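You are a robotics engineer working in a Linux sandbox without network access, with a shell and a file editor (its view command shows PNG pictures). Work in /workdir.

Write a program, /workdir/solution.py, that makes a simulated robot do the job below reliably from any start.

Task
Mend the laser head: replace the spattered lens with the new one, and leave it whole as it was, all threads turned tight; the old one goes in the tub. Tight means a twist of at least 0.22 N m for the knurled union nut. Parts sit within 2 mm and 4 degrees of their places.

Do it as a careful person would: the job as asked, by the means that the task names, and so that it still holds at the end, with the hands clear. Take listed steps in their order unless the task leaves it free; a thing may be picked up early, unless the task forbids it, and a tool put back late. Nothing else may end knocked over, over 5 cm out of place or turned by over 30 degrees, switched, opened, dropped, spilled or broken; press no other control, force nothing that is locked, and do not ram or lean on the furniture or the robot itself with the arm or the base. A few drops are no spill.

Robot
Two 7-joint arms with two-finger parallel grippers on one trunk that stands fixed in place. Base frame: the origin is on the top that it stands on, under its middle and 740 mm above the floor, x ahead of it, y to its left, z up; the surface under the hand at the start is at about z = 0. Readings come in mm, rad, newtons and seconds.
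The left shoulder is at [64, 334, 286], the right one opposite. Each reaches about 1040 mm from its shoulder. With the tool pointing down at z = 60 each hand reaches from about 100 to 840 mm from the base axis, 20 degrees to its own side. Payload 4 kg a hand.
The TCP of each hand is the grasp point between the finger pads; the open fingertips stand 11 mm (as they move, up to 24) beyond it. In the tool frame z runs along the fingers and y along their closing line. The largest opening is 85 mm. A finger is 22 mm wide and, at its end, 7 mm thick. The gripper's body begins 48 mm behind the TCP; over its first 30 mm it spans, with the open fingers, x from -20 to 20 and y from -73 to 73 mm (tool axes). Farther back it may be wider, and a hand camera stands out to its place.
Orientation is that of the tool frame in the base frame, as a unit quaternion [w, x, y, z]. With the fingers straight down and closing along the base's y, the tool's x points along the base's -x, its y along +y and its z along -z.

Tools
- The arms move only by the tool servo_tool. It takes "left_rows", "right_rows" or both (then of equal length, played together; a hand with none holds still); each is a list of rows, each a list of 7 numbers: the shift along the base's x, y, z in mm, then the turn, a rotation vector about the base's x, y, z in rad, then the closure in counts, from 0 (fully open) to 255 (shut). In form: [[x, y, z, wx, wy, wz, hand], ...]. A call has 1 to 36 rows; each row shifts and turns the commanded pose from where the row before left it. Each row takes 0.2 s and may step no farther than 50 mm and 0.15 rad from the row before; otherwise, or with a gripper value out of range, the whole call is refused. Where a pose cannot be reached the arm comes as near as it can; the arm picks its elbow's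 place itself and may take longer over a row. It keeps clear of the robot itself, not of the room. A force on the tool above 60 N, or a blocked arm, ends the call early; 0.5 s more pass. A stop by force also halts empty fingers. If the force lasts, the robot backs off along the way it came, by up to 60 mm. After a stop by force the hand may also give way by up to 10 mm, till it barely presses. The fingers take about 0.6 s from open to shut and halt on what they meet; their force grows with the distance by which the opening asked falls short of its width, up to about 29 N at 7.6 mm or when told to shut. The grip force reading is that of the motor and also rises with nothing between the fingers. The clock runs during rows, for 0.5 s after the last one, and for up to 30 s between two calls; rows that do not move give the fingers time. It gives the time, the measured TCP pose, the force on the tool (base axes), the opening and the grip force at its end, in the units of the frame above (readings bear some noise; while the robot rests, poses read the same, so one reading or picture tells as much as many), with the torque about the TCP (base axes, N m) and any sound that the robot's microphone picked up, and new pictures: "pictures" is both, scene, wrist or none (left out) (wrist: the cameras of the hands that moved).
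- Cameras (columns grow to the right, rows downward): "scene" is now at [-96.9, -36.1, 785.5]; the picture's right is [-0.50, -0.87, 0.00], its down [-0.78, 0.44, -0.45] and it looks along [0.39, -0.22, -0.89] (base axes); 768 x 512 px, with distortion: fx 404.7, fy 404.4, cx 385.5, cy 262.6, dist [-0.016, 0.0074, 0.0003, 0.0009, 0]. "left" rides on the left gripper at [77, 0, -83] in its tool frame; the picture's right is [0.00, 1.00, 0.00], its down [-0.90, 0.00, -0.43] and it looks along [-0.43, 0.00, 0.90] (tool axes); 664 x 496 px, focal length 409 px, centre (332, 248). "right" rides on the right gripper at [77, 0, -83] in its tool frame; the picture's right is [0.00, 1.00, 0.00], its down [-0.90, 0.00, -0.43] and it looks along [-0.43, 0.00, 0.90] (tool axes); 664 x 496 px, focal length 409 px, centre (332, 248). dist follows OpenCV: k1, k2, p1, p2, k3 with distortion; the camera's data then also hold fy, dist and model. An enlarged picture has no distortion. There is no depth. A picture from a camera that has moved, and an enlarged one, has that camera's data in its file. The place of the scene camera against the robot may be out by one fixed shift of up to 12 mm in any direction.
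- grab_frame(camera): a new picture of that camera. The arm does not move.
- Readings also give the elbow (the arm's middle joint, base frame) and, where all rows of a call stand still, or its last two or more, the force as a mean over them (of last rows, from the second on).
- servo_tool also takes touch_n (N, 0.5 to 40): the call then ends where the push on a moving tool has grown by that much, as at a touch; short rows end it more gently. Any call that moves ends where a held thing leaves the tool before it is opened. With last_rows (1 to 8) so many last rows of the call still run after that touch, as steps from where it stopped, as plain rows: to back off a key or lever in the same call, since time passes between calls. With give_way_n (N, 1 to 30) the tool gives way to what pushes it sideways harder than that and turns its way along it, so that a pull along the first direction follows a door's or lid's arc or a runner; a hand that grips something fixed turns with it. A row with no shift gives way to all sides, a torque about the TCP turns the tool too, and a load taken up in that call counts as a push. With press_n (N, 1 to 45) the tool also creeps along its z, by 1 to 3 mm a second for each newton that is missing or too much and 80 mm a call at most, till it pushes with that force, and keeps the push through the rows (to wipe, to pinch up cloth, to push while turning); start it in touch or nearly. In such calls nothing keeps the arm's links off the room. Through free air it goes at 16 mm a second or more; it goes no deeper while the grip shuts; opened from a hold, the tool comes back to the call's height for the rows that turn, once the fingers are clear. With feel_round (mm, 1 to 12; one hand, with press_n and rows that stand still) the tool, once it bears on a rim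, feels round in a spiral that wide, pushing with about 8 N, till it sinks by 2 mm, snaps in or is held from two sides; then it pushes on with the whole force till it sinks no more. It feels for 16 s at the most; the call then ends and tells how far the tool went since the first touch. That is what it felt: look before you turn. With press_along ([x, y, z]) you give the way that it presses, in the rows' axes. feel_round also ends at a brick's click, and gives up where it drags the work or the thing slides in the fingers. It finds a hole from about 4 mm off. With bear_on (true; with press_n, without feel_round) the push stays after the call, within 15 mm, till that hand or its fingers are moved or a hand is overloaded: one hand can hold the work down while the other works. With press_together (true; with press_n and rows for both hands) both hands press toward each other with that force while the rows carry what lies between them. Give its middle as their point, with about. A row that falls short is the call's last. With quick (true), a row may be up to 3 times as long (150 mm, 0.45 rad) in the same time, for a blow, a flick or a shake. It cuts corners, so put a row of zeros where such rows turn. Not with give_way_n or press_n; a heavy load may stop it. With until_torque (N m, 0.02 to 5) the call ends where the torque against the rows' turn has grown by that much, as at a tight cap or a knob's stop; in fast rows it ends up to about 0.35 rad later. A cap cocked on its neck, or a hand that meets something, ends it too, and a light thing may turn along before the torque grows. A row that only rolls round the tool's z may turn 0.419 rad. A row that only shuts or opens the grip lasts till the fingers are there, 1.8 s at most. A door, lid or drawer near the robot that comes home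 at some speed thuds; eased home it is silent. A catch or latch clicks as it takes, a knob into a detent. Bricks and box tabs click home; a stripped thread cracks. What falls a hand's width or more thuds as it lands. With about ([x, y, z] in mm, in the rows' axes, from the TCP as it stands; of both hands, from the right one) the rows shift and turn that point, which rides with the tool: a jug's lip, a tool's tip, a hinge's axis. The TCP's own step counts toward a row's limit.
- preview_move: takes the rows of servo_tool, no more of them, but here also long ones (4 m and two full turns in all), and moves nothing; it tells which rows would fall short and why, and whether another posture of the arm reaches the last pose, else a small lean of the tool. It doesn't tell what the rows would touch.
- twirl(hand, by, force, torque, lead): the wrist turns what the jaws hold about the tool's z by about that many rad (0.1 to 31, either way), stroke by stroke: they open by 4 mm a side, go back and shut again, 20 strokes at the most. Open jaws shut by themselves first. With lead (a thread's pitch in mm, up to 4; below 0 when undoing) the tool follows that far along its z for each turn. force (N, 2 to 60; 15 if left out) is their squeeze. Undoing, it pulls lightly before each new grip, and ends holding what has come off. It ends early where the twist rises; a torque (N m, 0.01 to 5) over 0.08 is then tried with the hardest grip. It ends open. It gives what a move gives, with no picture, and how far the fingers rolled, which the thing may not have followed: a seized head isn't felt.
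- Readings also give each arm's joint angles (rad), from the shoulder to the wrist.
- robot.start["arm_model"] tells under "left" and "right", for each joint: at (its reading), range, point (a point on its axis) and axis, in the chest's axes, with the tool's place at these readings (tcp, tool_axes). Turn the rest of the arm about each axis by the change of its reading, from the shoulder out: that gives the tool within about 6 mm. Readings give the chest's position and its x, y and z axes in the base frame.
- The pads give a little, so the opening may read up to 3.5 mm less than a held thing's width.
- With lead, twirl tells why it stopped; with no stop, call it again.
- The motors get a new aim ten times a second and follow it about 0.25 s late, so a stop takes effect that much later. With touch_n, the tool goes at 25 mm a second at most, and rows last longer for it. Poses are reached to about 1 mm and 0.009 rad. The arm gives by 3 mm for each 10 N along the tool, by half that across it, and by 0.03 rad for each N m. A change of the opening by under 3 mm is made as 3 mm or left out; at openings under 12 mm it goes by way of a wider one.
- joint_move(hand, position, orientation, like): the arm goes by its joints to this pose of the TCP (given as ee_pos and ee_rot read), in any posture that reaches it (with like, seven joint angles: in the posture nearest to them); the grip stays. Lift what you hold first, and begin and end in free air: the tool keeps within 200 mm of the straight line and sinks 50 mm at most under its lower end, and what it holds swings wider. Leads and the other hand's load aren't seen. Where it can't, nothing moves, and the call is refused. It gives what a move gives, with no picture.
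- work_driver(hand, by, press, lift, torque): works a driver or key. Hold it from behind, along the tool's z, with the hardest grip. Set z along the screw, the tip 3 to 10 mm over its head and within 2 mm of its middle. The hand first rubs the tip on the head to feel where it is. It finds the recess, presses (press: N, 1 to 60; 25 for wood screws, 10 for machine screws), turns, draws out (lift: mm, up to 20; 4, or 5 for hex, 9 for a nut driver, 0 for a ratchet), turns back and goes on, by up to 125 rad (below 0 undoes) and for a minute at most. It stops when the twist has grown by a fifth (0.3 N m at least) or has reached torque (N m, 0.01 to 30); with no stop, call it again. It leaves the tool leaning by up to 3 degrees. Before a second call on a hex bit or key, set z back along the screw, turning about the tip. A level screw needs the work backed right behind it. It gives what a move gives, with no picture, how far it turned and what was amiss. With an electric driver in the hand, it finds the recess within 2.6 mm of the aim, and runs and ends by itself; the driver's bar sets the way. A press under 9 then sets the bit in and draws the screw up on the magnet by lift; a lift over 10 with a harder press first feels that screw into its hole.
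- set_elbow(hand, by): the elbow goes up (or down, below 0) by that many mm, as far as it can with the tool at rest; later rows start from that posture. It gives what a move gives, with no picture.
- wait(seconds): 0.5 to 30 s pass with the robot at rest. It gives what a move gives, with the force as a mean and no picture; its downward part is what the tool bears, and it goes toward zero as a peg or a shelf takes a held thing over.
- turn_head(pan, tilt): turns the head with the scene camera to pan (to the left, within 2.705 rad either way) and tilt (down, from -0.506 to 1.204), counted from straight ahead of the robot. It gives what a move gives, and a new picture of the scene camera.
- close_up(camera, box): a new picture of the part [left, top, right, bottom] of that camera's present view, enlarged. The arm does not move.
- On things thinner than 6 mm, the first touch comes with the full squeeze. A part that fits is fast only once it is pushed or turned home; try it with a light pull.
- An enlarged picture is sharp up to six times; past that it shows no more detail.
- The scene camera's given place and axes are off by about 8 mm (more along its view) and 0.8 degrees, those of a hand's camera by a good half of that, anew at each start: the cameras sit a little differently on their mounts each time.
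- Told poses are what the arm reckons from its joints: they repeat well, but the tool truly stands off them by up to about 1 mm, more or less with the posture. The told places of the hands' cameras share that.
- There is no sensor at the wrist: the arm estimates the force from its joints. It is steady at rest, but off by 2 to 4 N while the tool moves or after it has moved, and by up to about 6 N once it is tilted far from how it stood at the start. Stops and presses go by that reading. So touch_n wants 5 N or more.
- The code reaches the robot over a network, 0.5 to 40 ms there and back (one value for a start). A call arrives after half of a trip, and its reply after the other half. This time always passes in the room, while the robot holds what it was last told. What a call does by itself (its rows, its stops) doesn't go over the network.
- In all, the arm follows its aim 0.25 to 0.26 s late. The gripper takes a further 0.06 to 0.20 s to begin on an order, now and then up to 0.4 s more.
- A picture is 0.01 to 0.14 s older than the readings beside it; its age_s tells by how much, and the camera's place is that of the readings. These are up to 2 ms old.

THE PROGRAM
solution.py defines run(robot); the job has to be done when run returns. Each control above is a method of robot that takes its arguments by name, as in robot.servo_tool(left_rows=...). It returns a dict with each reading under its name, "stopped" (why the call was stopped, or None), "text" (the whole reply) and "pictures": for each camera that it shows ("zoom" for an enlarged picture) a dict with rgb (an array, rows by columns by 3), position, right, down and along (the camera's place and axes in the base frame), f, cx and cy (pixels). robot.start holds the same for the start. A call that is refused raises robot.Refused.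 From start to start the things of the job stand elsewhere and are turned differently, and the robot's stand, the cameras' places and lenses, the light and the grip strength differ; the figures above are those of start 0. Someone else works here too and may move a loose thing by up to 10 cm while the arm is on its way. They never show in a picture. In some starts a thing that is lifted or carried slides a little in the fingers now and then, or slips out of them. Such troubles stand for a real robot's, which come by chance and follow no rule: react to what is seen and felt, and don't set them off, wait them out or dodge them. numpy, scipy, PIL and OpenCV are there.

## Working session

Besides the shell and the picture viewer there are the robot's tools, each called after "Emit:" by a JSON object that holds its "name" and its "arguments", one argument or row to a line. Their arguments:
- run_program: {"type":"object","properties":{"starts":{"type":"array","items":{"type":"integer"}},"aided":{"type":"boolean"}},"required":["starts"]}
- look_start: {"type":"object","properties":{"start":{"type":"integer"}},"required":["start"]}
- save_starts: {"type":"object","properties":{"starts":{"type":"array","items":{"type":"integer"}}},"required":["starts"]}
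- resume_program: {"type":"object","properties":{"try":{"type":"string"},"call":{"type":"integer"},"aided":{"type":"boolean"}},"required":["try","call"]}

Start 0 reads:
time_s: 0.0
left_ee_pos: [375.9, 9.0, 458.7]
left_ee_rot: [0.0, 0.0, 1.0, 0.0]
left_ft_force: [0.0, 0.0, 0.0]
left_ft_torque: [0.0, 0.0, 0.0]
left_finger_gap: 85.1
left_finger_force: 0.1
left_joint angles: [0.852, 0.36, 0.11, 0.925, -0.04, 1.857, 2.381]
left_elbow: [161.9, 222.1, 679.0]
right_ee_pos: [421.0, -439.5, 389.2]
right_ee_rot: [0.0, -0.001, 1.0, -0.001]
right_ft_force: [0.0, 0.0, 0.0]
right_ft_torque: [0.0, 0.0, 0.0]
right_finger_gap: 85.1
right_finger_force: 0.0
right_joint angles: [0.637, 0.253, 1.237, 1.457, -0.239, 1.599, -2.557]
right_elbow: [155.1, -271.0, 691.9]
chest position: [-0.1, -0.2, 285.8]
chest axes: [[1.0, -0.0002, 0.0], [0.0002, 1.0, 0.0], [0.0, 0.0, 1.0]]
head pan, tilt: [-0.518, 1.107]
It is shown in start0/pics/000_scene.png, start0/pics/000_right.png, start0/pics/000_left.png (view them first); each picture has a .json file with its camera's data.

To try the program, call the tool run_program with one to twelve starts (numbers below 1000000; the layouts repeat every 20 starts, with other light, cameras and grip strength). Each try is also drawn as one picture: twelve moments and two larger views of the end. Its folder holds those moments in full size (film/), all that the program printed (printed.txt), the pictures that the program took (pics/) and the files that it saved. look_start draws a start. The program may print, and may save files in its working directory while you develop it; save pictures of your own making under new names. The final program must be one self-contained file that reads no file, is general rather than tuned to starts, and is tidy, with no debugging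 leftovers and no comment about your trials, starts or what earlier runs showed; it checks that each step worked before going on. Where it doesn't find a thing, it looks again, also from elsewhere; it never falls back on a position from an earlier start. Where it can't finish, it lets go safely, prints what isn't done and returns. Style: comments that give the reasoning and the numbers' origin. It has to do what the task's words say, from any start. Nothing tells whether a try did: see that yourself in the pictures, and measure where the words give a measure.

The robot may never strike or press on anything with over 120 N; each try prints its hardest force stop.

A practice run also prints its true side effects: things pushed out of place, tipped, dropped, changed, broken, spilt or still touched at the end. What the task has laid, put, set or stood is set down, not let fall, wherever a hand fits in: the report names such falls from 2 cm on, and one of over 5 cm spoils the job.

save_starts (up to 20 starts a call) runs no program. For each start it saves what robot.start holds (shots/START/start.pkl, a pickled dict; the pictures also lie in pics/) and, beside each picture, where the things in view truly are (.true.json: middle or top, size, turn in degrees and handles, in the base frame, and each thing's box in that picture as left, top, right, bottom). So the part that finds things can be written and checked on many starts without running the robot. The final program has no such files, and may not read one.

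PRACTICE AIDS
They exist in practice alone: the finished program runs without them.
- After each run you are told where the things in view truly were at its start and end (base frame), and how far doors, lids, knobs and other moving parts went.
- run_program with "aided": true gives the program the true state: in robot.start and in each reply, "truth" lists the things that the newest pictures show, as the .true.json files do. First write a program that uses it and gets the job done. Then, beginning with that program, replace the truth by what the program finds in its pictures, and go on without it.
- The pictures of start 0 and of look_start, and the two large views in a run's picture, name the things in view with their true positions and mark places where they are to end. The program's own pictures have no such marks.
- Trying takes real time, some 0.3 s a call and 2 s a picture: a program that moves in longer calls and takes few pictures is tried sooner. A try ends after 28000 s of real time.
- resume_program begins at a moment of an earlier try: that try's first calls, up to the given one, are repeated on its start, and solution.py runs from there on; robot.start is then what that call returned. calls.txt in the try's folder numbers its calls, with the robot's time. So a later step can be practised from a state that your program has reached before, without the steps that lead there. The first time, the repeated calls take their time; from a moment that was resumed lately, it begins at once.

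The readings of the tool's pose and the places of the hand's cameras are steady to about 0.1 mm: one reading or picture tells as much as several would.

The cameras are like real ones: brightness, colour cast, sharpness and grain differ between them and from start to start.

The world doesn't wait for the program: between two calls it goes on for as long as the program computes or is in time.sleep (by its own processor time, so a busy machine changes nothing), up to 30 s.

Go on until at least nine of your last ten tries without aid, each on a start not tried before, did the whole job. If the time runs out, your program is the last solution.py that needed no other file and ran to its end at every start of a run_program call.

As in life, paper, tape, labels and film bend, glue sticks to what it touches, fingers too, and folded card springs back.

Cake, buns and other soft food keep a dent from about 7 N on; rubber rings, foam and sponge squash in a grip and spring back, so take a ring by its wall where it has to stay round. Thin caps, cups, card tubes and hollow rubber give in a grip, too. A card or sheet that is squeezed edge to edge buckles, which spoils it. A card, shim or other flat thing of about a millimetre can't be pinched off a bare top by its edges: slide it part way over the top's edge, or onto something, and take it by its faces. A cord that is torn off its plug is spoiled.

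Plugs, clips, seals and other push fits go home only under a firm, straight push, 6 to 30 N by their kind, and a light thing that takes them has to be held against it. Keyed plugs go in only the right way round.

```bash
cd /workdir && ls -laR . | head -50 && cat start0/pics/*.json
```

```text
.:
total 16
drwxr-xr-x  4 agent agent 4096 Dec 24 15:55 .
drwxr-xr-x 22 root  root  4096 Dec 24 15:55 ..
drwxr-xr-x  2 agent agent 4096 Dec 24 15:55 pics
drwxr-xr-x  3 agent agent 4096 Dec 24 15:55 start0

./pics:
total 8
drwxr-xr-x 2 agent agent 4096 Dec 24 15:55 .
drwxr-xr-x 4 agent agent 4096 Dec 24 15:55 ..

./start0:
total 12
drwxr-xr-x 3 agent agent 4096 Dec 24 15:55 .
drwxr-xr-x 4 agent agent 4096 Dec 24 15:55 ..
drwxr-xr-x 2 agent agent 4096 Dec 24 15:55 pics

./start0/pics:
total 1224
drwxr-xr-x 2 agent agent   4096 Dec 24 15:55 .
drwxr-xr-x 3 agent agent   4096 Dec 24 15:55 ..
-rw-r--r-- 1 agent agent    192 Jan  1  1970 000_left.json
-rw-r--r-- 1 agent agent 409207 Jan  1  1970 000_left.png
-rw-r--r-- 1 agent agent    190 Jan  1  1970 000_right.json
-rw-r--r-- 1 agent agent 340070 Jan  1  1970 000_right.png
-rw-r--r-- 1 agent agent    271 Jan  1  1970 000_scene.json
-rw-r--r-- 1 agent agent 478313 Jan  1  1970 000_scene.png
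{"position": [299.1, 10.3, 541.6], "right": [0.0001, 1.0, -0.0004], "down": [0.9028, 0.0001, 0.4302], "along": [0.4302, -0.0004, -0.9028], "f": 409.0, "cx": 332.0, "cy": 248.0, "age_s": 0.034}{"position": [345.3, -439.7, 471.7], "right": [-0.0024, 1.0, -0.0012], "down": [0.903, 0.0028, 0.4297], "along": [0.4297, -0.0, -0.903], "f": 409.0, "cx": 332.0, "cy": 248.0, "age_s": 0.036}{"position": [-96.9, -36.1, 785.5], "right": [-0.4958, -0.8684, 0.0], "down": [-0.7764, 0.4433, -0.448], "along": [0.389, -0.2221, -0.8941], "f": 404.7, "cx": 385.5, "cy": 262.6, "fy": 404.4, "dist": [-0.016, 0.0074, 0.0003, 0.0009, 0], "model": "radial", "age_s": 0.045}
```

View /workdir/start0/pics/000_scene.png

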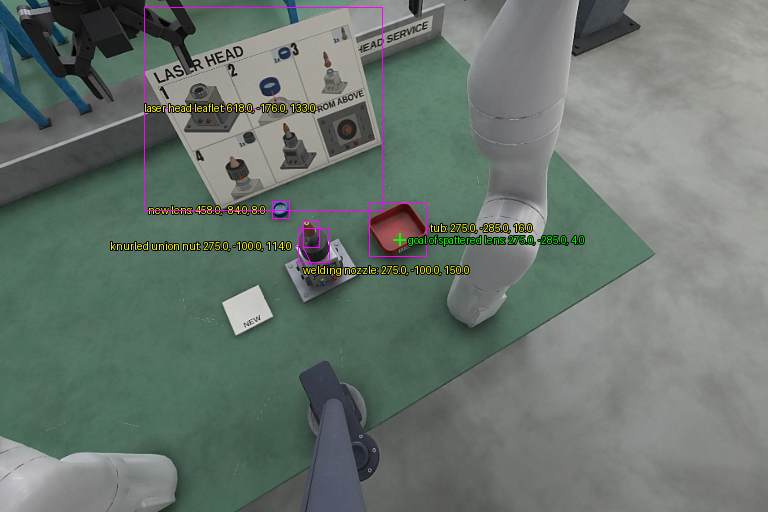

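View /workdir/start0/pics/000_right.png

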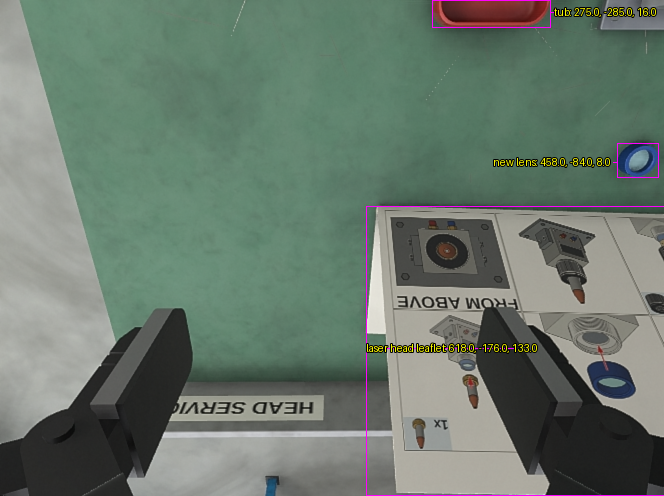

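View /workdir/start0/pics/000_left.png

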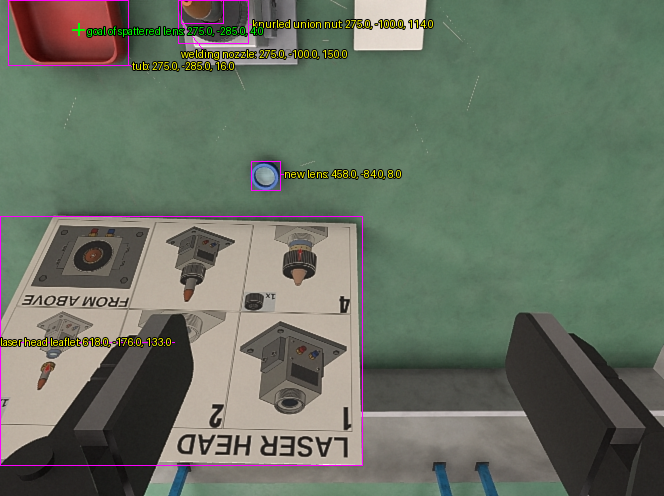

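Emit:
{"name": "save_starts", "arguments": {
  "starts": [0,1,2,3,4,5,6,7,8,9,10,11,12,13,14,15,16,17,18,19]
}}

```text
shots/0: start.pkl, pics/000_scene.true.json, pics/000_right.true.json, pics/000_left.true.json
shots/1: start.pkl, pics/000_scene.true.json, pics/000_right.true.json, pics/000_left.true.json
shots/2: start.pkl, pics/000_scene.true.json, pics/000_right.true.json, pics/000_left.true.json
shots/3: start.pkl, pics/000_scene.true.json, pics/000_right.true.json, pics/000_left.true.json
shots/4: start.pkl, pics/000_scene.true.json, pics/000_right.true.json, pics/000_left.true.json
shots/5: start.pkl, pics/000_scene.true.json, pics/000_right.true.json, pics/000_left.true.json
shots/6: start.pkl, pics/000_scene.true.json, pics/000_right.true.json, pics/000_left.true.json
shots/7: start.pkl, pics/000_scene.true.json, pics/000_right.true.json, pics/000_left.true.json
shots/8: start.pkl, pics/000_scene.true.json, pics/000_right.true.json, pics/000_left.true.json
shots/9: start.pkl, pics/000_scene.true.json, pics/000_right.true.json, pics/000_left.true.json
shots/10: start.pkl, pics/000_scene.true.json, pics/000_right.true.json, pics/000_left.true.json
shots/11: start.pkl, pics/000_scene.true.json, pics/000_right.true.json, pics/000_left.true.json
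shots/12: start.pkl, pics/000_scene.true.json, pics/000_right.true.json, pics/000_left.true.json
shots/13: start.pkl, pics/000_scene.true.json, pics/000_right.true.json, pics/000_left.true.json
shots/14: start.pkl, pics/000_scene.true.json, pics/000_right.true.json, pics/000_left.true.json
shots/15: start.pkl, pics/000_scene.true.json, pics/000_right.true.json, pics/000_left.true.json
shots/16: start.pkl, pics/000_scene.true.json, pics/000_right.true.json, pics/000_left.true.json
shots/17: start.pkl, pics/000_scene.true.json, pics/000_right.true.json, pics/000_left.true.json
shots/18: start.pkl, pics/000_scene.true.json, pics/000_right.true.json, pics/000_left.true.json
shots/19: start.pkl, pics/000_scene.true.json, pics/000_right.true.json, pics/000_left.true.json
```

```bash
cd /workdir && cat > solution.py <<'EOF'
import numpy as np
from PIL import Image
def run(robot):
    s = robot.start
    for k,v in s.items():
        if k not in ('pictures',):
            print(k, ':', v)
    r = robot.close_up(camera='scene', box=[140,0,390,215])
    print(r['text'])
    r = robot.close_up(camera='scene', box=[260,195,380,315])
    r = robot.close_up(camera='left', box=[0,210,370,470])
    r = robot.close_up(camera='right', box=[370,200,664,470])
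    r = robot.close_up(camera='left', box=[225,145,305,205])
    print(r.keys(), r['pictures'].keys(), {k:v for k,v in r['pictures']['zoom'].items() if k!='rgb'}, r['pictures']['zoom']['rgb'].shape)
    print(r.get('truth'))
EOF
nproc; free -g; python3 -c "import cv2, scipy, numpy; print(cv2.__version__, scipy.__version__, numpy.__version__)"; pip list 2>/dev/null | head -50
```

```text
2
               total        used        free      shared  buff/cache   available
Mem:               3           0           3           0           0           3
Swap:              0           0           0
4.12.0 1.16.1 2.3.5
```

Emit:
{"name": "run_program", "arguments": {
  "starts": [0],
  "aided": true
}}

```text
start 0: the program ran to its end; ended at 0 s after 5 calls; force stops 0; side effects: none; picture: runs/002_start0/film.png
truly, at the start (base frame, mm): new lens middle [458.0, -84.0, 8.0], turned 133.0 degrees; welding nozzle middle [275.0, -100.0, 150.0], turned -90.0 degrees; knurled union nut middle [275.0, -100.0, 114.0], turned -90.0 degrees; used tub top [275.0, -285.0, 4.0], turned -90.0 degrees; tub middle [275.0, -285.0, 16.0], turned -90.0 degrees; laser head leaflet middle [618.0, -176.0, 133.0], turned -92.0 degrees
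truly, at the end (base frame, mm): new lens middle [458.0, -84.0, 8.0], turned 133.0 degrees; welding nozzle middle [275.0, -100.0, 150.0], turned -90.0 degrees; knurled union nut middle [275.0, -100.0, 114.0], turned -90.0 degrees; used tub top [275.0, -285.0, 4.0], turned -90.0 degrees; tub middle [275.0, -285.0, 16.0], turned -90.0 degrees; laser head leaflet middle [618.0, -176.0, 133.0], turned -92.0 degrees
30.0, -128.3], [64.0, 333.5, 0.0], [117.6, 282.1, 197.0], [162.1, 221.8, 393.7], [302.6, 79.4, 452.5], [376.1, 9.2, 482.5], [376.1, 9.0, 315.0]], 'axis': [[0.0, 0.0, -1.0], [0.752, 0.6591, 0.0], [0.2319, -0.2646, 0.9361], [0.6803, 0.7319, 0.0383], [0.695, -0.6609, 0.2833], [0.6891, 0.7247, 0.0001], [0.0005, -0.0003, -1.0]], 'slides': [False, False, False, False, False, False, False], 'tcp': [376.1, 9.0, 173.0], 'tool_axes': [[-1.0, 0.0, -0.0005], [0.0, 1.0, -0.0003], [0.0005, -0.0003, -1.0]]}, 'right': {'at': [0.63739, 0.25377, 1.23744, 1.45735, -0.23859, 1.59837, -2.55621], 'range': [[-3.05433, 3.05433], [-2.19911, 2.19911], [-3.05433, 3.05433], [0.03491, 2.53073], [-3.05433, 3.05433], [-2.04204, 2.04204], [-3.05433, 3.05433]], 'point': [[60.0, -330.0, -128.3], [63.2, -334.3, 0.0], [109.4, -308.0, 203.7], [155.3, -271.4, 405.8], [332.7, -381.0, 410.1], [421.2, -439.1, 413.1], [421.3, -439.1, 245.6]], 'axis': [[0.0, 0.0, 1.0], [-0.5952, 0.8036, 0.0], [-0.2017, -0.1494, -0.968], [0.5403, 0.8073, -0.2372], [-0.8345, 0.5503, -0.028], [0.5505, 0.8348, -0.001], [0.0002, 0.001, 1.0]], 'slides': [False, False, False, False, False, False, False], 'tcp': [421.2, -439.3, 103.6], 'tool_axes': [[-1.0, -0.0024, 0.0002], [-0.0024, 1.0, -0.001], [-0.0002, -0.001, -1.0]]}}
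2.35 times; it has an f, cx and cy of its own
dict_keys(['stopped', 'text', '8.27 times; it has an f, cx and cy of its own', 'truth', 'pictures']) dict_keys(['zoom']) {'position': array([299.1,  10.2, 541.6]), 'right': array([-2.e-04,  1.e+00, -5.e-04]), 'down': array([9.026e-01, 4.000e-04, 4.305e-01]), 'along': array([ 4.305e-01, -4.000e-04, -9.026e-01]), 'f': 3381.4, 'cx': 885.9, 'cy': 851.5, 'age_s': 0.018} (496, 664, 3)
[{'name': 'new lens', 'centre': [458.0, -84.0, 8.0], 'size': [36.0, 36.0, 15.0], 'yaw': 133.0, 'tilt': 0, 'foot_top_z': [0.0, 15.0]}, {'name': 'welding nozzle', 'centre': [275.0, -100.0, 150.0], 'size': [36.0, 36.0, 84.0], 'yaw': -90.0, 'tilt': 0, 'foot_top_z': [108.0, 192.0]}, {'name': 'knurled union nut', 'centre': [275.0, -100.0, 114.0], 'size': [54.0, 54.0, 35.0], 'yaw': -90.0, 'tilt': 0, 'foot_top_z': [96.0, 131.0]}, {'name': 'used tub', 'top': [275.0, -285.0, 4.0], 'size': [99.0, 89.0], 'yaw': -90.0}, {'name': 'tub', 'centre': [275.0, -285.0, 16.0], 'size': [105.0, 95.0, 32.0], 'yaw': -90.0, 'tilt': 0, 'foot_top_z': [0.0, 32.0]}, {'name': 'laser head leaflet', 'centre': [618.0, -176.0, 133.0], 'size': [420.0, 193.0, 265.0], 'yaw': -92.0, 'tilt': 0, 'foot_top_z': [0.0, 265.0]}]
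```

```bash
cd /workdir && ls -R runs | head -50; cat runs/002_start0/printed.txt | cut -c1-1500 | head -40; cat shots/0/pics/000_scene.true.json
```

```text
runs:
002_start0

runs/002_start0:
calls.txt
film
film.png
pics
printed.txt
solution.py

runs/002_start0/film:
00_0s.png
01_0s.png
02_0s.png
03_0s.png
04_0s.png
05_0s.png
06_0s.png
07_0s.png
08_0s.png
09_0s.png
10_0s.png
11_0s.png

runs/002_start0/pics:
000_left.json
000_left.png
000_right.json
000_right.png
000_scene.json
000_scene.png
001_zoom.json
001_zoom.png
002_zoom.json
002_zoom.png
003_zoom.json
003_zoom.png
004_zoom.json
004_zoom.png
005_zoom.json
005_zoom.png
stopped : None
text : time_s: 0.0
left_ee_pos: [375.9, 9.0, 458.7]
left_ee_rot: [0.0, 0.0, 1.0, 0.0]
left_ft_force: [0.0, 0.0, 0.0]
left_ft_torque: [0.0, 0.0, 0.0]
left_finger_gap: 85.1
left_finger_force: 0.1
left_joint angles: [0.852, 0.36, 0.11, 0.925, -0.04, 1.857, 2.381]
left_elbow: [161.9, 222.1, 679.0]
right_ee_pos: [421.0, -439.5, 389.2]
right_ee_rot: [0.0, -0.001, 1.0, -0.001]
right_ft_force: [0.0, 0.0, 0.0]
right_ft_torque: [0.0, 0.0, 0.0]
right_finger_gap: 85.1
right_finger_force: 0.0
right_joint angles: [0.637, 0.253, 1.237, 1.457, -0.239, 1.599, -2.557]
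right_elbow: [155.1, -271.0, 691.9]
chest position: [-0.1, -0.2, 285.8]
chest axes: [[1.0, -0.0002, 0.0], [0.0002, 1.0, 0.0], [0.0, 0.0, 1.0]]
head pan, tilt: [-0.518, 1.107]
time_s : 0.0
left_ee_pos : [375.9, 9.0, 458.7]
left_ee_rot : [0.0, 0.0, 1.0, 0.0]
left_ft_force : [0.0, 0.0, 0.0]
left_ft_torque : [0.0, 0.0, 0.0]
left_finger_gap : 85.1
left_finger_force : 0.1
left_joint angles : [0.852, 0.36, 0.11, 0.925, -0.04, 1.857, 2.381]
left_elbow : [161.9, 222.1, 679.0]
right_ee_pos : [421.0, -439.5, 389.2]
right_ee_rot : [0.0, -0.001, 1.0, -0.001]
right_ft_force : [0.0, 0.0, 0.0]
right_ft_torque : [0.0, 0.0, 0.0]
right_finger_gap : 85.1
right_finger_force : 0.0
right_joint angles : [0.637, 0.253, 1.237, 1.457, -0.239, 1.599, -2.557]
right_elbow : [155.1, -271.0, 691.9]
chest position : [-0.1, -0.2, 285.8]
chest axes : [[1.0, -0.0002, 0.0], [0.0002, 1.0, 0.0], [0.0, 0.0, 1.0]]
{"time_s": 0.0, "things": [{"name": "new lens", "centre": [458.0, -84.0, 8.0], "size": [36.0, 36.0, 15.0], "yaw": 133.0, "tilt": 0, "foot_top_z": [0.0, 15.0], "box": [272, 201, 289, 218]}, {"name": "welding nozzle", "centre": [275.0, -100.0, 150.0], "size": [36.0, 36.0, 84.0], "yaw": -90.0, "tilt": 0, "foot_top_z": [108.0, 192.0], "box": [303, 221, 319, 247]}, {"name": "knurled union nut", "centre": [275.0, -100.0, 114.0], "size": [54.0, 54.0, 35.0], "yaw": -90.0, "tilt": 0, "foot_top_z": [96.0, 131.0], "box": [298, 228, 329, 262]}, {"name": "used tub", "top": [275.0, -285.0, 4.0], "size": [99.0, 89.0], "yaw": -90.0}, {"name": "tub", "centre": [275.0, -285.0, 16.0], "size": [105.0, 95.0, 32.0], "yaw": -90.0, "tilt": 0, "foot_top_z": [0.0, 32.0], "box": [369, 203, 426, 256]}, {"name": "laser head leaflet", "centre": [618.0, -176.0, 133.0], "size": [420.0, 193.0, 265.0], "yaw": -92.0, "tilt": 0, "foot_top_z":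 [0.0, 265.0], "box": [144, 7, 382, 210]}]}
```

View /workdir/runs/002_start0/pics/001_zoom.png

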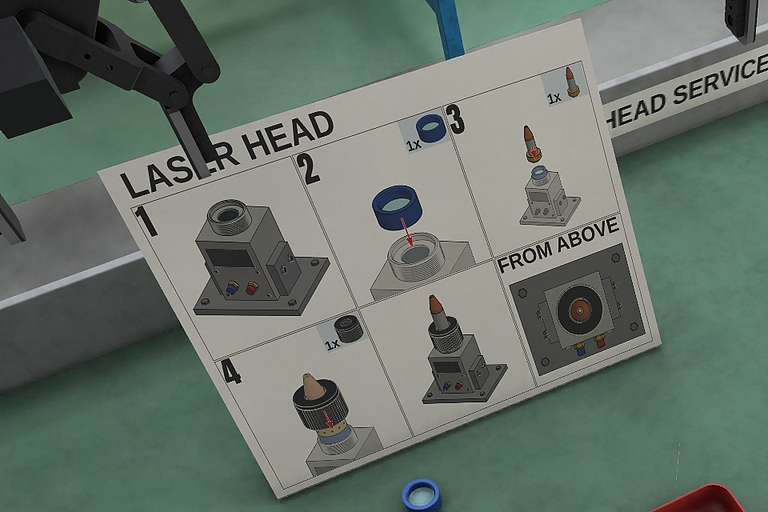

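View /workdir/runs/002_start0/pics/002_zoom.png

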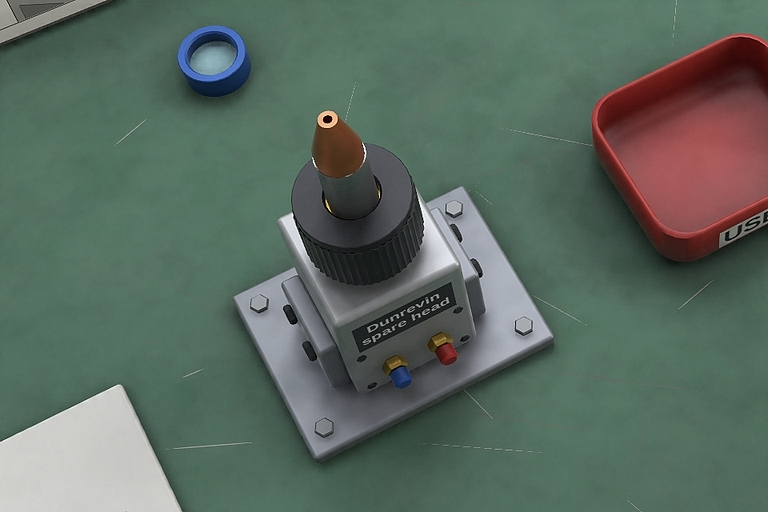

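View /workdir/runs/002_start0/pics/003_zoom.png

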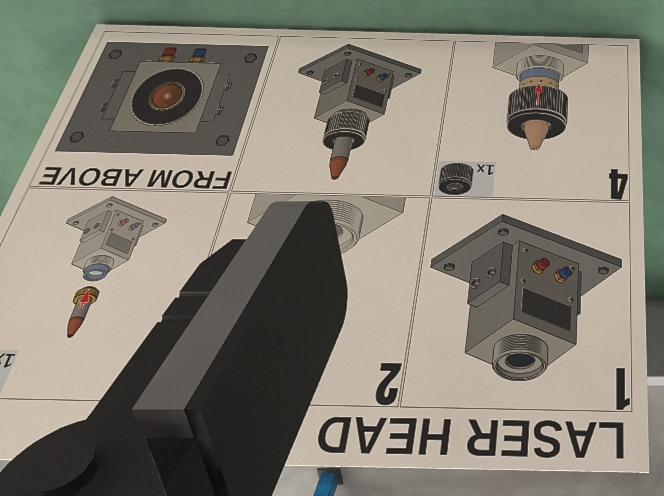

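View /workdir/runs/002_start0/pics/005_zoom.png

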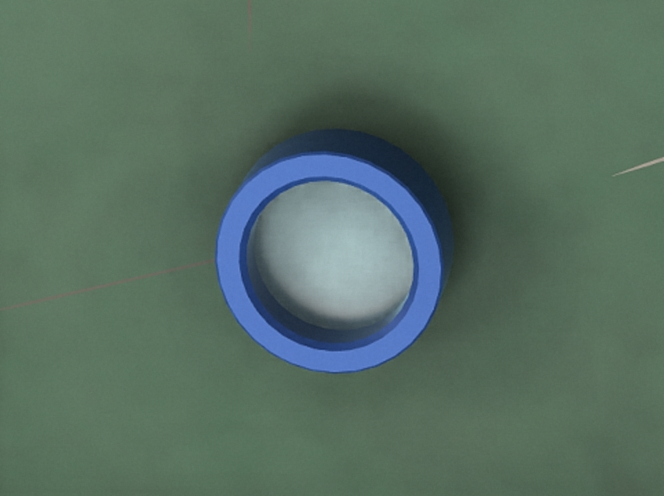

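View /workdir/runs/002_start0/film.png

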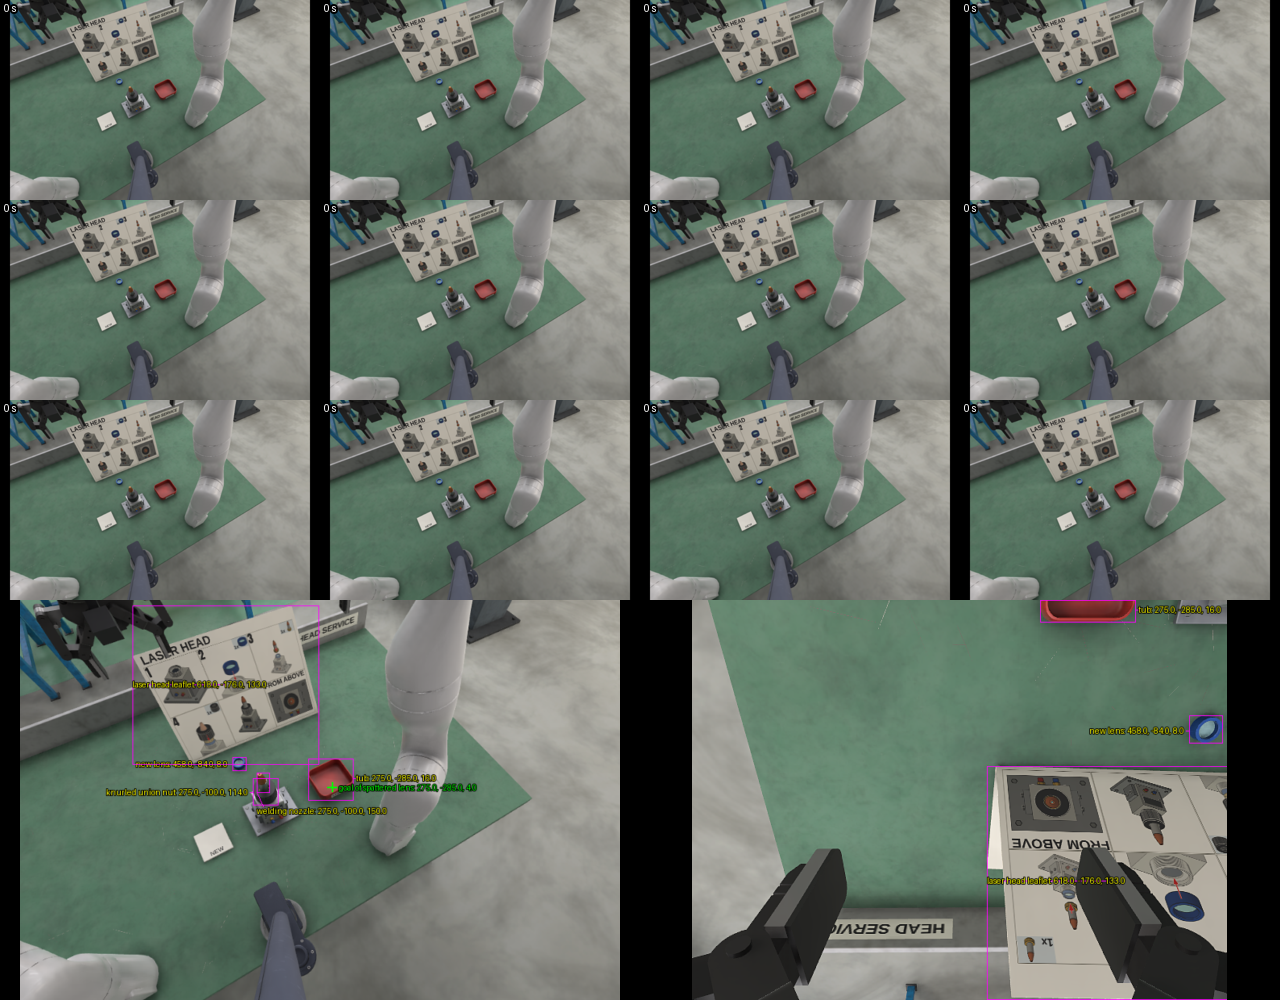

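```bash
cd /workdir && cat > /tmp/lay.py <<'EOF'
import json, pickle, numpy as np
from PIL import Image
ims=[]
for s in range(20):
    st=pickle.load(open(f'shots/{s}/start.pkl','rb'))
    T={}
    for c in ('scene','left','right'):
        for t in json.load(open(f'shots/{s}/pics/000_{c}.true.json'))['things']:
            T[t['name']]=t
    print(s, 'L',st['left_ee_pos'],st['left_ee_rot'],'R',st['right_ee_pos'],st['right_ee_rot'], 'chest',st['chest position'], st['head pan, tilt'], st['pictures']['scene']['position'], st['pictures']['scene']['f'])
    for k,t in T.items():
        print('    ',k,t.get('centre',t.get('top')),t['size'],t['yaw'],t.get('foot_top_z'), t.get('tilt'))
    ims.append(st['pictures']['scene']['rgb'])
for j in range(0,20,4):
    a=np.vstack([np.hstack(ims[j:j+2]),np.hstack(ims[j+2:j+4])])
    Image.fromarray(a).save(f'/tmp/sheet{j//4}.png')
print(st.keys())
EOF
python3 /tmp/lay.py
```

```text
0 L [375.9, 9.0, 458.7] [0.0, 0.0, 1.0, 0.0] R [421.0, -439.5, 389.2] [0.0, -0.001, 1.0, -0.001] chest [-0.1, -0.2, 285.8] [-0.518, 1.107] [-96.9 -36.1 785.5] 404.7
     new lens [458.0, -84.0, 8.0] [36.0, 36.0, 15.0] 133.0 [0.0, 15.0] 0
     welding nozzle [275.0, -100.0, 150.0] [36.0, 36.0, 84.0] -90.0 [108.0, 192.0] 0
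     knurled union nut [275.0, -100.0, 114.0] [54.0, 54.0, 35.0] -90.0 [96.0, 131.0] 0
     used tub [275.0, -285.0, 4.0] [99.0, 89.0] -90.0 None None
     tub [275.0, -285.0, 16.0] [105.0, 95.0, 32.0] -90.0 [0.0, 32.0] 0
     laser head leaflet [618.0, -176.0, 133.0] [420.0, 193.0, 265.0] -92.0 [0.0, 265.0] 0
1 L [345.3, 148.6, 443.0] [0.0, 0.0, 1.0, 0.0] R [346.1, -147.3, 441.9] [0.0, 0.0, 1.0, 0.0] chest [-0.1, -0.1, 286.0] [-0.264, 1.154] [-94.  -17.9 782.1] 416.1
     new lens [216.0, 90.0, 13.0] [36.0, 36.0, 15.0] -174.0 [-1.0, 26.0] 19
     welding nozzle [275.0, 50.0, 150.0] [36.0, 36.0, 84.0] -90.0 [108.0, 192.0] 0
     knurled union nut [275.0, 50.0, 114.0] [54.0, 54.0, 35.0] -90.0 [96.0, 131.0] 0
     used tub [275.0, -135.0, 4.0] [99.0, 89.0] -90.0 None None
     laser head leaflet [574.0, 91.0, 133.0] [420.0, 193.0, 265.0] -76.0 [0.0, 265.0] 0
     tub [275.0, -135.0, 16.0] [105.0, 95.0, 32.0] -90.0 [0.0, 32.0] 0
2 L [334.2, 172.9, 466.5] [0.0, 0.0, 1.0, 0.0] R [362.6, -99.7, 371.0] [0.0, 0.0, 1.0, 0.0] chest [0.1, 0.0, 285.6] [-0.234, 1.176] [-95.5 -15.3 780.5] 372.6
     new lens [196.0, 92.0, 8.0] [36.0, 36.0, 15.0] 169.0 [0.0, 15.0] 0
     welding nozzle [275.0, 50.0, 150.0] [36.0, 36.0, 84.0] -90.0 [108.0, 192.0] 0
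     knurled union nut [275.0, 50.0, 114.0] [54.0, 54.0, 35.0] -90.0 [96.0, 131.0] 0
     used tub [275.0, -135.0, 4.0] [99.0, 89.0] -90.0 None None
     tub [275.0, -135.0, 16.0] [105.0, 95.0, 32.0] -90.0 [0.0, 32.0] 0
     laser head leaflet [608.0, 76.0, 133.0] [420.0, 193.0, 265.0] -109.0 [0.0, 265.0] 0
3 L [289.3, 241.1, 431.3] [0.0, -0.001, 1.0, 0.0] R [459.4, -19.1, 398.6] [0.0, 0.0, 1.0, 0.0] chest [-0.0, -0.1, 285.7] [0.572, 1.154] [-102.5   37.1  782.1] 331.5
     new lens [198.0, 261.0, 14.0] [36.0, 36.0, 15.0] -21.0 [6.0, 21.0] 0
     welding nozzle [275.0, 100.0, 150.0] [36.0, 36.0, 84.0] -90.0 [108.0, 192.0] 0
     knurled union nut [275.0, 100.0, 114.0] [54.0, 54.0, 35.0] -90.0 [96.0, 131.0] 0
     used tub [275.0, -85.0, 4.0] [99.0, 89.0] -90.0 None None
     laser head leaflet [486.0, 160.0, 133.0] [420.0, 193.0, 265.0] -86.0 [0.0, 265.0] 0
     optics pad [232.0, 258.0, 3.0] [80.0, 80.0, 6.0] -55.0 [0.0, 6.0] 0
     tub [275.0, -85.0, 16.0] [105.0, 95.0, 32.0] -90.0 [0.0, 32.0] 0
4 L [322.2, 193.2, 414.8] [0.0, 0.001, 1.0, 0.0] R [364.7, -92.9, 347.1] [0.0, 0.0, 1.0, 0.0] chest [0.1, -0.2, 286.0] [0.23, 1.112] [-89.7  16.6 785. ] 307.6
     new lens [157.0, 242.0, 11.0] [36.0, 36.0, 15.0] -123.0 [-2.0, 23.0] 12
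     welding nozzle [275.0, 50.0, 150.0] [36.0, 36.0, 84.0] -90.0 [108.0, 192.0] 0
     knurled union nut [275.0, 50.0, 114.0] [54.0, 54.0, 35.0] -90.0 [96.0, 131.0] 0
     used tub [275.0, -135.0, 4.0] [99.0, 89.0] -90.0 None None
     tub [275.0, -135.0, 16.0] [105.0, 95.0, 32.0] -90.0 [0.0, 32.0] 0
     laser head leaflet [557.0, 70.0, 133.0] [420.0, 193.0, 265.0] -106.0 [0.0, 265.0] 0
     optics pad [202.0, 202.0, 3.0] [80.0, 80.0, 6.0] -68.0 [0.0, 6.0] 0
5 L [311.0, 211.7, 449.8] [0.0, 0.0, 1.0, 0.0] R [366.2, -84.6, 347.2] [0.0, 0.0, 1.0, 0.0] chest [0.1, 0.0, 286.0] [0.459, 1.201] [-102.6   28.4  779. ] 342.6
     new lens [373.0, 184.0, 8.0] [36.0, 36.0, 15.0] 127.0 [0.0, 15.0] 0
     welding nozzle [275.0, 50.0, 150.0] [36.0, 36.0, 84.0] -90.0 [108.0, 192.0] 0
     knurled union nut [275.0, 50.0, 114.0] [54.0, 54.0, 35.0] -90.0 [96.0, 131.0] 0
     used tub [275.0, -135.0, 4.0] [99.0, 89.0] -90.0 None None
     tub [275.0, -135.0, 16.0] [105.0, 95.0, 32.0] -90.0 [0.0, 32.0] 0
     laser head leaflet [619.0, 43.0, 133.0] [420.0, 193.0, 265.0] -79.0 [0.0, 265.0] 0
     optics pad [270.0, 220.0, 3.0] [80.0, 80.0, 6.0] -90.0 [0.0, 6.0] 0
6 L [298.4, 229.0, 424.5] [0.0, 0.0, 1.0, 0.0] R [366.5, -82.3, 437.2] [-0.001, 0.001, 1.0, 0.002] chest [-0.1, 0.0, 285.8] [-0.248, 1.183] [-96.3 -16.1 780.2] 344.8
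     new lens [132.0, 145.0, 8.0] [36.0, 36.0, 15.0] -140.0 [0.0, 15.0] 0
     welding nozzle [225.0, 50.0, 150.0] [36.0, 36.0, 84.0] -90.0 [108.0, 192.0] 0
     knurled union nut [225.0, 50.0, 114.0] [54.0, 54.0, 35.0] -90.0 [96.0, 131.0] 0
     used tub [225.0, -135.0, 4.0] [99.0, 89.0] -90.0 None None
     laser head leaflet [442.0, 131.0, 133.0] [420.0, 193.0, 265.0] -105.0 [0.0, 265.0] 0
     optics pad [220.0, 220.0, 3.0] [80.0, 80.0, 6.0] -90.0 [0.0, 6.0] 0
7 L [459.7, 430.1, 410.5] [0.0, 0.0, 1.0, 0.0] R [376.1, -18.9, 347.4] [0.001, 0.002, 1.0, 0.0] chest [-0.2, 0.1, 285.8] [-0.168, 1.201] [-96.8 -10.6 779.1] 390.8
     new lens [88.0, 59.0, 8.0] [36.0, 36.0, 15.0] 79.0 [0.0, 15.0] 0
     welding nozzle [225.0, 100.0, 150.0] [36.0, 36.0, 84.0] -90.0 [108.0, 192.0] 0
     knurled union nut [225.0, 100.0, 114.0] [54.0, 54.0, 35.0] -90.0 [96.0, 131.0] 0
     used tub [225.0, -85.0, 4.0] [99.0, 89.0] -90.0 None None
     laser head leaflet [428.0, 220.0, 133.0] [420.0, 193.0, 265.0] -95.0 [0.0, 265.0] 0
     tub [225.0, -85.0, 16.0] [105.0, 95.0, 32.0] -90.0 [0.0, 32.0] 0
8 L [347.4, 144.1, 447.6] [0.0, 0.0, 1.0, 0.0] R [356.4, -120.4, 427.1] [0.0, 0.0, 1.0, 0.0] chest [-0.1, 0.0, 285.9] [-0.426, 1.114] [-94.4 -29.8 785. ] 328.7
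     new lens [84.0, 176.0, 8.0] [36.0, 36.0, 15.0] 100.0 [0.0, 15.0] 0
     welding nozzle [175.0, 0.0, 150.0] [36.0, 36.0, 84.0] -90.0 [108.0, 192.0] 0
     knurled union nut [175.0, 0.0, 114.0] [54.0, 54.0, 35.0] -90.0 [96.0, 131.0] 0
     used tub [175.0, -185.0, 4.0] [99.0, 89.0] -90.0 None None
     laser head leaflet [421.0, 114.0, 133.0] [420.0, 193.0, 265.0] -79.0 [0.0, 265.0] 0
9 L [355.5, 124.0, 394.3] [0.0, 0.0, 1.0, 0.0] R [416.6, -194.4, 384.2] [0.0, 0.0, 1.0, 0.0] chest [-0.0, 0.0, 285.8] [-0.204, 1.101] [-88.3 -14.8 785.9] 374.2
     new lens [285.0, -34.0, 8.0] [36.0, 36.0, 15.0] 55.0 [0.0, 15.0] 0
     welding nozzle [275.0, 50.0, 150.0] [36.0, 36.0, 84.0] -90.0 [108.0, 192.0] 0
     knurled union nut [275.0, 50.0, 114.0] [54.0, 54.0, 35.0] -90.0 [96.0, 131.0] 0
     used tub [275.0, -135.0, 4.0] [99.0, 89.0] -90.0 None None
     laser head leaflet [478.0, 21.0, 133.0] [420.0, 193.0, 265.0] -92.0 [0.0, 265.0] 0
     tub [275.0, -135.0, 16.0] [105.0, 95.0, 32.0] -90.0 [0.0, 32.0] 0
     optics pad [270.0, 220.0, 3.0] [80.0, 80.0, 6.0] -90.0 [0.0, 6.0] 0
10 L [335.0, 170.7, 465.8] [0.0, 0.0, 1.0, -0.001] R [359.7, -107.4, 454.4] [-0.001, 0.0, 1.0, -0.001] chest [0.0, 0.1, 285.8] [-0.243, 1.021] [-82.3 -19.3 791.9] 318.8
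     new lens [136.0, 88.0, 8.0] [36.0, 36.0, 15.0] -116.0 [0.0, 15.0] 0
     welding nozzle [275.0, 50.0, 150.0] [36.0, 36.0, 84.0] -90.0 [108.0, 192.0] 0
     knurled union nut [275.0, 50.0, 114.0] [54.0, 54.0, 35.0] -90.0 [96.0, 131.0] 0
     used tub [275.0, -135.0, 4.0] [99.0, 89.0] -90.0 None None
     laser head leaflet [498.0, -56.0, 133.0] [420.0, 193.0, 265.0] -77.0 [0.0, 265.0] 0
11 L [453.1, 76.1, 367.2] [-0.001, 0.0, 1.0, 0.002] R [309.8, -213.2, 429.6] [-0.001, 0.0, 1.0, 0.0] chest [-0.2, -0.0, 285.7] [0.195, 1.033] [-82.3  15.5 791.1] 319.0
     new lens [160.0, -103.0, 8.0] [36.0, 36.0, 15.0] -92.0 [0.0, 15.0] 0
     welding nozzle [275.0, 0.0, 150.0] [36.0, 36.0, 84.0] -90.0 [108.0, 192.0] 0
     knurled union nut [275.0, 0.0, 114.0] [54.0, 54.0, 35.0] -90.0 [96.0, 131.0] 0
     used tub [275.0, -185.0, 4.0] [99.0, 89.0] -90.0 None None
     laser head leaflet [579.0, 47.0, 133.0] [420.0, 193.0, 265.0] -79.0 [0.0, 265.0] 0
     optics pad [270.0, 170.0, 3.0] [80.0, 80.0, 6.0] -90.0 [0.0, 6.0] 0
     tub [275.0, -185.0, 16.0] [105.0, 95.0, 32.0] -90.0 [0.0, 32.0] 0
12 L [336.1, 169.2, 375.6] [-0.001, 0.0, 1.0, 0.0] R [418.4, -190.3, 371.4] [0.001, 0.0, 1.0, 0.0] chest [0.0, 0.2, 285.7] [0.382, 1.201] [-100.6   24.   779. ] 332.8
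     new lens [191.0, -19.0, 14.0] [36.0, 36.0, 15.0] -151.0 [-3.0, 32.0] 26
     welding nozzle [225.0, 50.0, 150.0] [36.0, 36.0, 84.0] -90.0 [108.0, 192.0] 0
     knurled union nut [225.0, 50.0, 114.0] [54.0, 54.0, 35.0] -90.0 [96.0, 131.0] 0
     used tub [225.0, -135.0, 4.0] [99.0, 89.0] -90.0 None None
     laser head leaflet [421.0, 113.0, 133.0] [420.0, 193.0, 265.0] -97.0 [0.0, 265.0] 0
     optics pad [220.0, 220.0, 3.0] [80.0, 80.0, 6.0] -90.0 [0.0, 6.0] 0
     tub [225.0, -135.0, 16.0] [105.0, 95.0, 32.0] -90.0 [0.0, 32.0] 0
13 L [370.5, 62.4, 440.5] [0.0, 0.0, 1.0, 0.0] R [310.7, -212.5, 444.8] [0.0, 0.0, 1.0, 0.0] chest [0.1, 0.1, 285.7] [-0.051, 1.199] [-96.   -3.3 779.1] 365.7
     new lens [268.0, -9.0, 8.0] [36.0, 36.0, 15.0] 81.0 [0.0, 15.0] 0
     welding nozzle [175.0, 0.0, 150.0] [36.0, 36.0, 84.0] -90.0 [108.0, 192.0] 0
     knurled union nut [175.0, 0.0, 114.0] [54.0, 54.0, 35.0] -90.0 [96.0, 131.0] 0
     used tub [175.0, -185.0, 4.0] [99.0, 89.0] -90.0 None None
     laser head leaflet [461.0, 53.0, 133.0] [420.0, 193.0, 265.0] -105.0 [0.0, 265.0] 0
14 L [396.7, 372.1, 399.5] [0.0, -0.001, 1.0, 0.0] R [459.5, -16.9, 383.1] [0.0, 0.001, 1.0, 0.0] chest [0.0, 0.1, 285.8] [-0.159, 1.201] [-96.8 -10.1 779.1] 351.0
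     new lens [68.0, 97.0, 8.0] [36.0, 36.0, 15.0] 42.0 [0.0, 15.0] 0
     welding nozzle [225.0, 100.0, 150.0] [36.0, 36.0, 84.0] -90.0 [108.0, 192.0] 0
     knurled union nut [225.0, 100.0, 114.0] [54.0, 54.0, 35.0] -90.0 [96.0, 131.0] 0
     used tub [225.0, -85.0, 4.0] [99.0, 89.0] -90.0 None None
     laser head leaflet [502.0, 85.0, 133.0] [420.0, 193.0, 265.0] -98.0 [0.0, 265.0] 0
     optics pad [220.0, 270.0, 3.0] [80.0, 80.0, 6.0] -90.0 [0.0, 6.0] 0
     tub [225.0, -85.0, 16.0] [105.0, 95.0, 32.0] -90.0 [0.0, 32.0] 0
15 L [458.3, 34.7, 403.4] [0.0, 0.0, 1.0, -0.001] R [348.4, -299.2, 401.3] [0.0, 0.0, 1.0, 0.001] chest [-0.0, -0.1, 285.8] [0.106, 1.136] [-90.4   7.4 783.3] 404.1
     new lens [164.0, 67.0, 8.0] [36.0, 36.0, 15.0] -172.0 [0.0, 15.0] 0
     welding nozzle [275.0, -50.0, 150.0] [36.0, 36.0, 84.0] -90.0 [108.0, 192.0] 0
     knurled union nut [275.0, -50.0, 114.0] [54.0, 54.0, 35.0] -90.0 [96.0, 131.0] 0
     used tub [275.0, -235.0, 4.0] [99.0, 89.0] -90.0 None None
     laser head leaflet [636.0, -75.0, 133.0] [420.0, 193.0, 265.0] -87.0 [0.0, 265.0] 0
     tub [275.0, -235.0, 16.0] [105.0, 95.0, 32.0] -90.0 [0.0, 32.0] 0
16 L [369.6, 69.8, 421.1] [0.001, 0.001, 1.0, 0.001] R [327.8, -185.3, 475.1] [0.0, 0.0, 1.0, 0.0] chest [-0.0, -0.1, 285.7] [-0.056, 1.087] [-85.7  -4.1 786.8] 332.8
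     new lens [256.0, 160.0, 13.0] [36.0, 36.0, 15.0] -133.0 [-2.0, 27.0] 19
     welding nozzle [275.0, -50.0, 150.0] [36.0, 36.0, 84.0] -90.0 [108.0, 192.0] 0
     knurled union nut [275.0, -50.0, 114.0] [54.0, 54.0, 35.0] -90.0 [96.0, 131.0] 0
     used tub [275.0, -235.0, 4.0] [99.0, 89.0] -90.0 None None
     optics pad [281.0, 112.0, 3.0] [80.0, 80.0, 6.0] -116.0 [0.0, 6.0] 0
     laser head leaflet [636.0, -69.0, 133.0] [420.0, 193.0, 265.0] -83.0 [0.0, 265.0] 0
17 L [328.7, 182.4, 371.7] [0.0, 0.001, 1.0, 0.0] R [366.2, -85.9, 347.1] [0.0, 0.0, 1.0, 0.0] chest [0.1, -0.2, 285.6] [-0.003, 1.14] [-9.03e+01 -2.00e-01  7.83e+02] 317.5
     new lens [325.0, 207.0, 14.0] [36.0, 36.0, 15.0] -29.0 [6.0, 21.0] 0
     welding nozzle [225.0, 50.0, 150.0] [36.0, 36.0, 84.0] -90.0 [108.0, 192.0] 0
     knurled union nut [225.0, 50.0, 114.0] [54.0, 54.0, 35.0] -90.0 [96.0, 131.0] 0
     used tub [225.0, -135.0, 4.0] [99.0, 89.0] -90.0 None None
     laser head leaflet [573.0, -83.0, 133.0] [420.0, 193.0, 265.0] -100.0 [0.0, 265.0] 0
     tub [225.0, -135.0, 16.0] [105.0, 95.0, 32.0] -90.0 [0.0, 32.0] 0
     optics pad [297.0, 182.0, 3.0] [80.0, 80.0, 6.0] -55.0 [0.0, 6.0] 0
18 L [348.9, 140.9, 427.0] [0.0, 0.001, 1.0, 0.0] R [363.3, -97.9, 442.1] [0.0, 0.0, 1.0, 0.0] chest [-0.0, 0.0, 285.9] [-0.555, 1.201] [-105.6  -33.8  779. ] 361.3
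     new lens [113.0, 3.0, 8.0] [36.0, 36.0, 15.0] -157.0 [0.0, 15.0] 0
     welding nozzle [275.0, 50.0, 150.0] [36.0, 36.0, 84.0] -90.0 [108.0, 192.0] 0
     knurled union nut [275.0, 50.0, 114.0] [54.0, 54.0, 35.0] -90.0 [96.0, 131.0] 0
     used tub [275.0, -135.0, 4.0] [99.0, 89.0] -90.0 None None
     laser head leaflet [491.0, 15.0, 133.0] [420.0, 193.0, 265.0] -100.0 [0.0, 265.0] 0
     optics pad [270.0, 220.0, 3.0] [80.0, 80.0, 6.0] -90.0 [0.0, 6.0] 0
     tub [275.0, -135.0, 16.0] [105.0, 95.0, 32.0] -90.0 [0.0, 32.0] 0
19 L [360.8, 105.7, 397.3] [0.0, 0.0, 1.0, 0.0] R [326.8, -186.7, 415.4] [0.0, 0.001, 1.0, 0.0] chest [0.1, -0.1, 286.0] [-0.044, 1.107] [-87.4  -3.2 785.4] 394.8
     new lens [395.0, 160.0, 8.0] [36.0, 36.0, 15.0] -74.0 [0.0, 15.0] 0
     welding nozzle [275.0, -50.0, 150.0] [36.0, 36.0, 84.0] -90.0 [108.0, 192.0] 0
     knurled union nut [275.0, -50.0, 114.0] [54.0, 54.0, 35.0] -90.0 [96.0, 131.0] 0
     used tub [275.0, -235.0, 4.0] [99.0, 89.0] -90.0 None None
     laser head leaflet [514.0, -101.0, 133.0] [420.0, 193.0, 265.0] -97.0 [0.0, 265.0] 0
     optics pad [270.0, 120.0, 3.0] [80.0, 80.0, 6.0] -90.0 [0.0, 6.0] 0
     tub [275.0, -235.0, 16.0] [105.0, 95.0, 32.0] -90.0 [0.0, 32.0] 0
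dict_keys(['stopped', 'text', 'time_s', 'left_ee_pos', 'left_ee_rot', 'left_ft_force', 'left_ft_torque', 'left_finger_gap', 'left_finger_force', 'left_joint angles', 'left_elbow', 'right_ee_pos', 'right_ee_rot', 'right_ft_force', 'right_ft_torque', 'right_finger_gap', 'right_finger_force', 'right_joint angles', 'right_elbow', 'chest position', 'chest axes', 'head pan, tilt', 'pictures', 'arm_model'])
```

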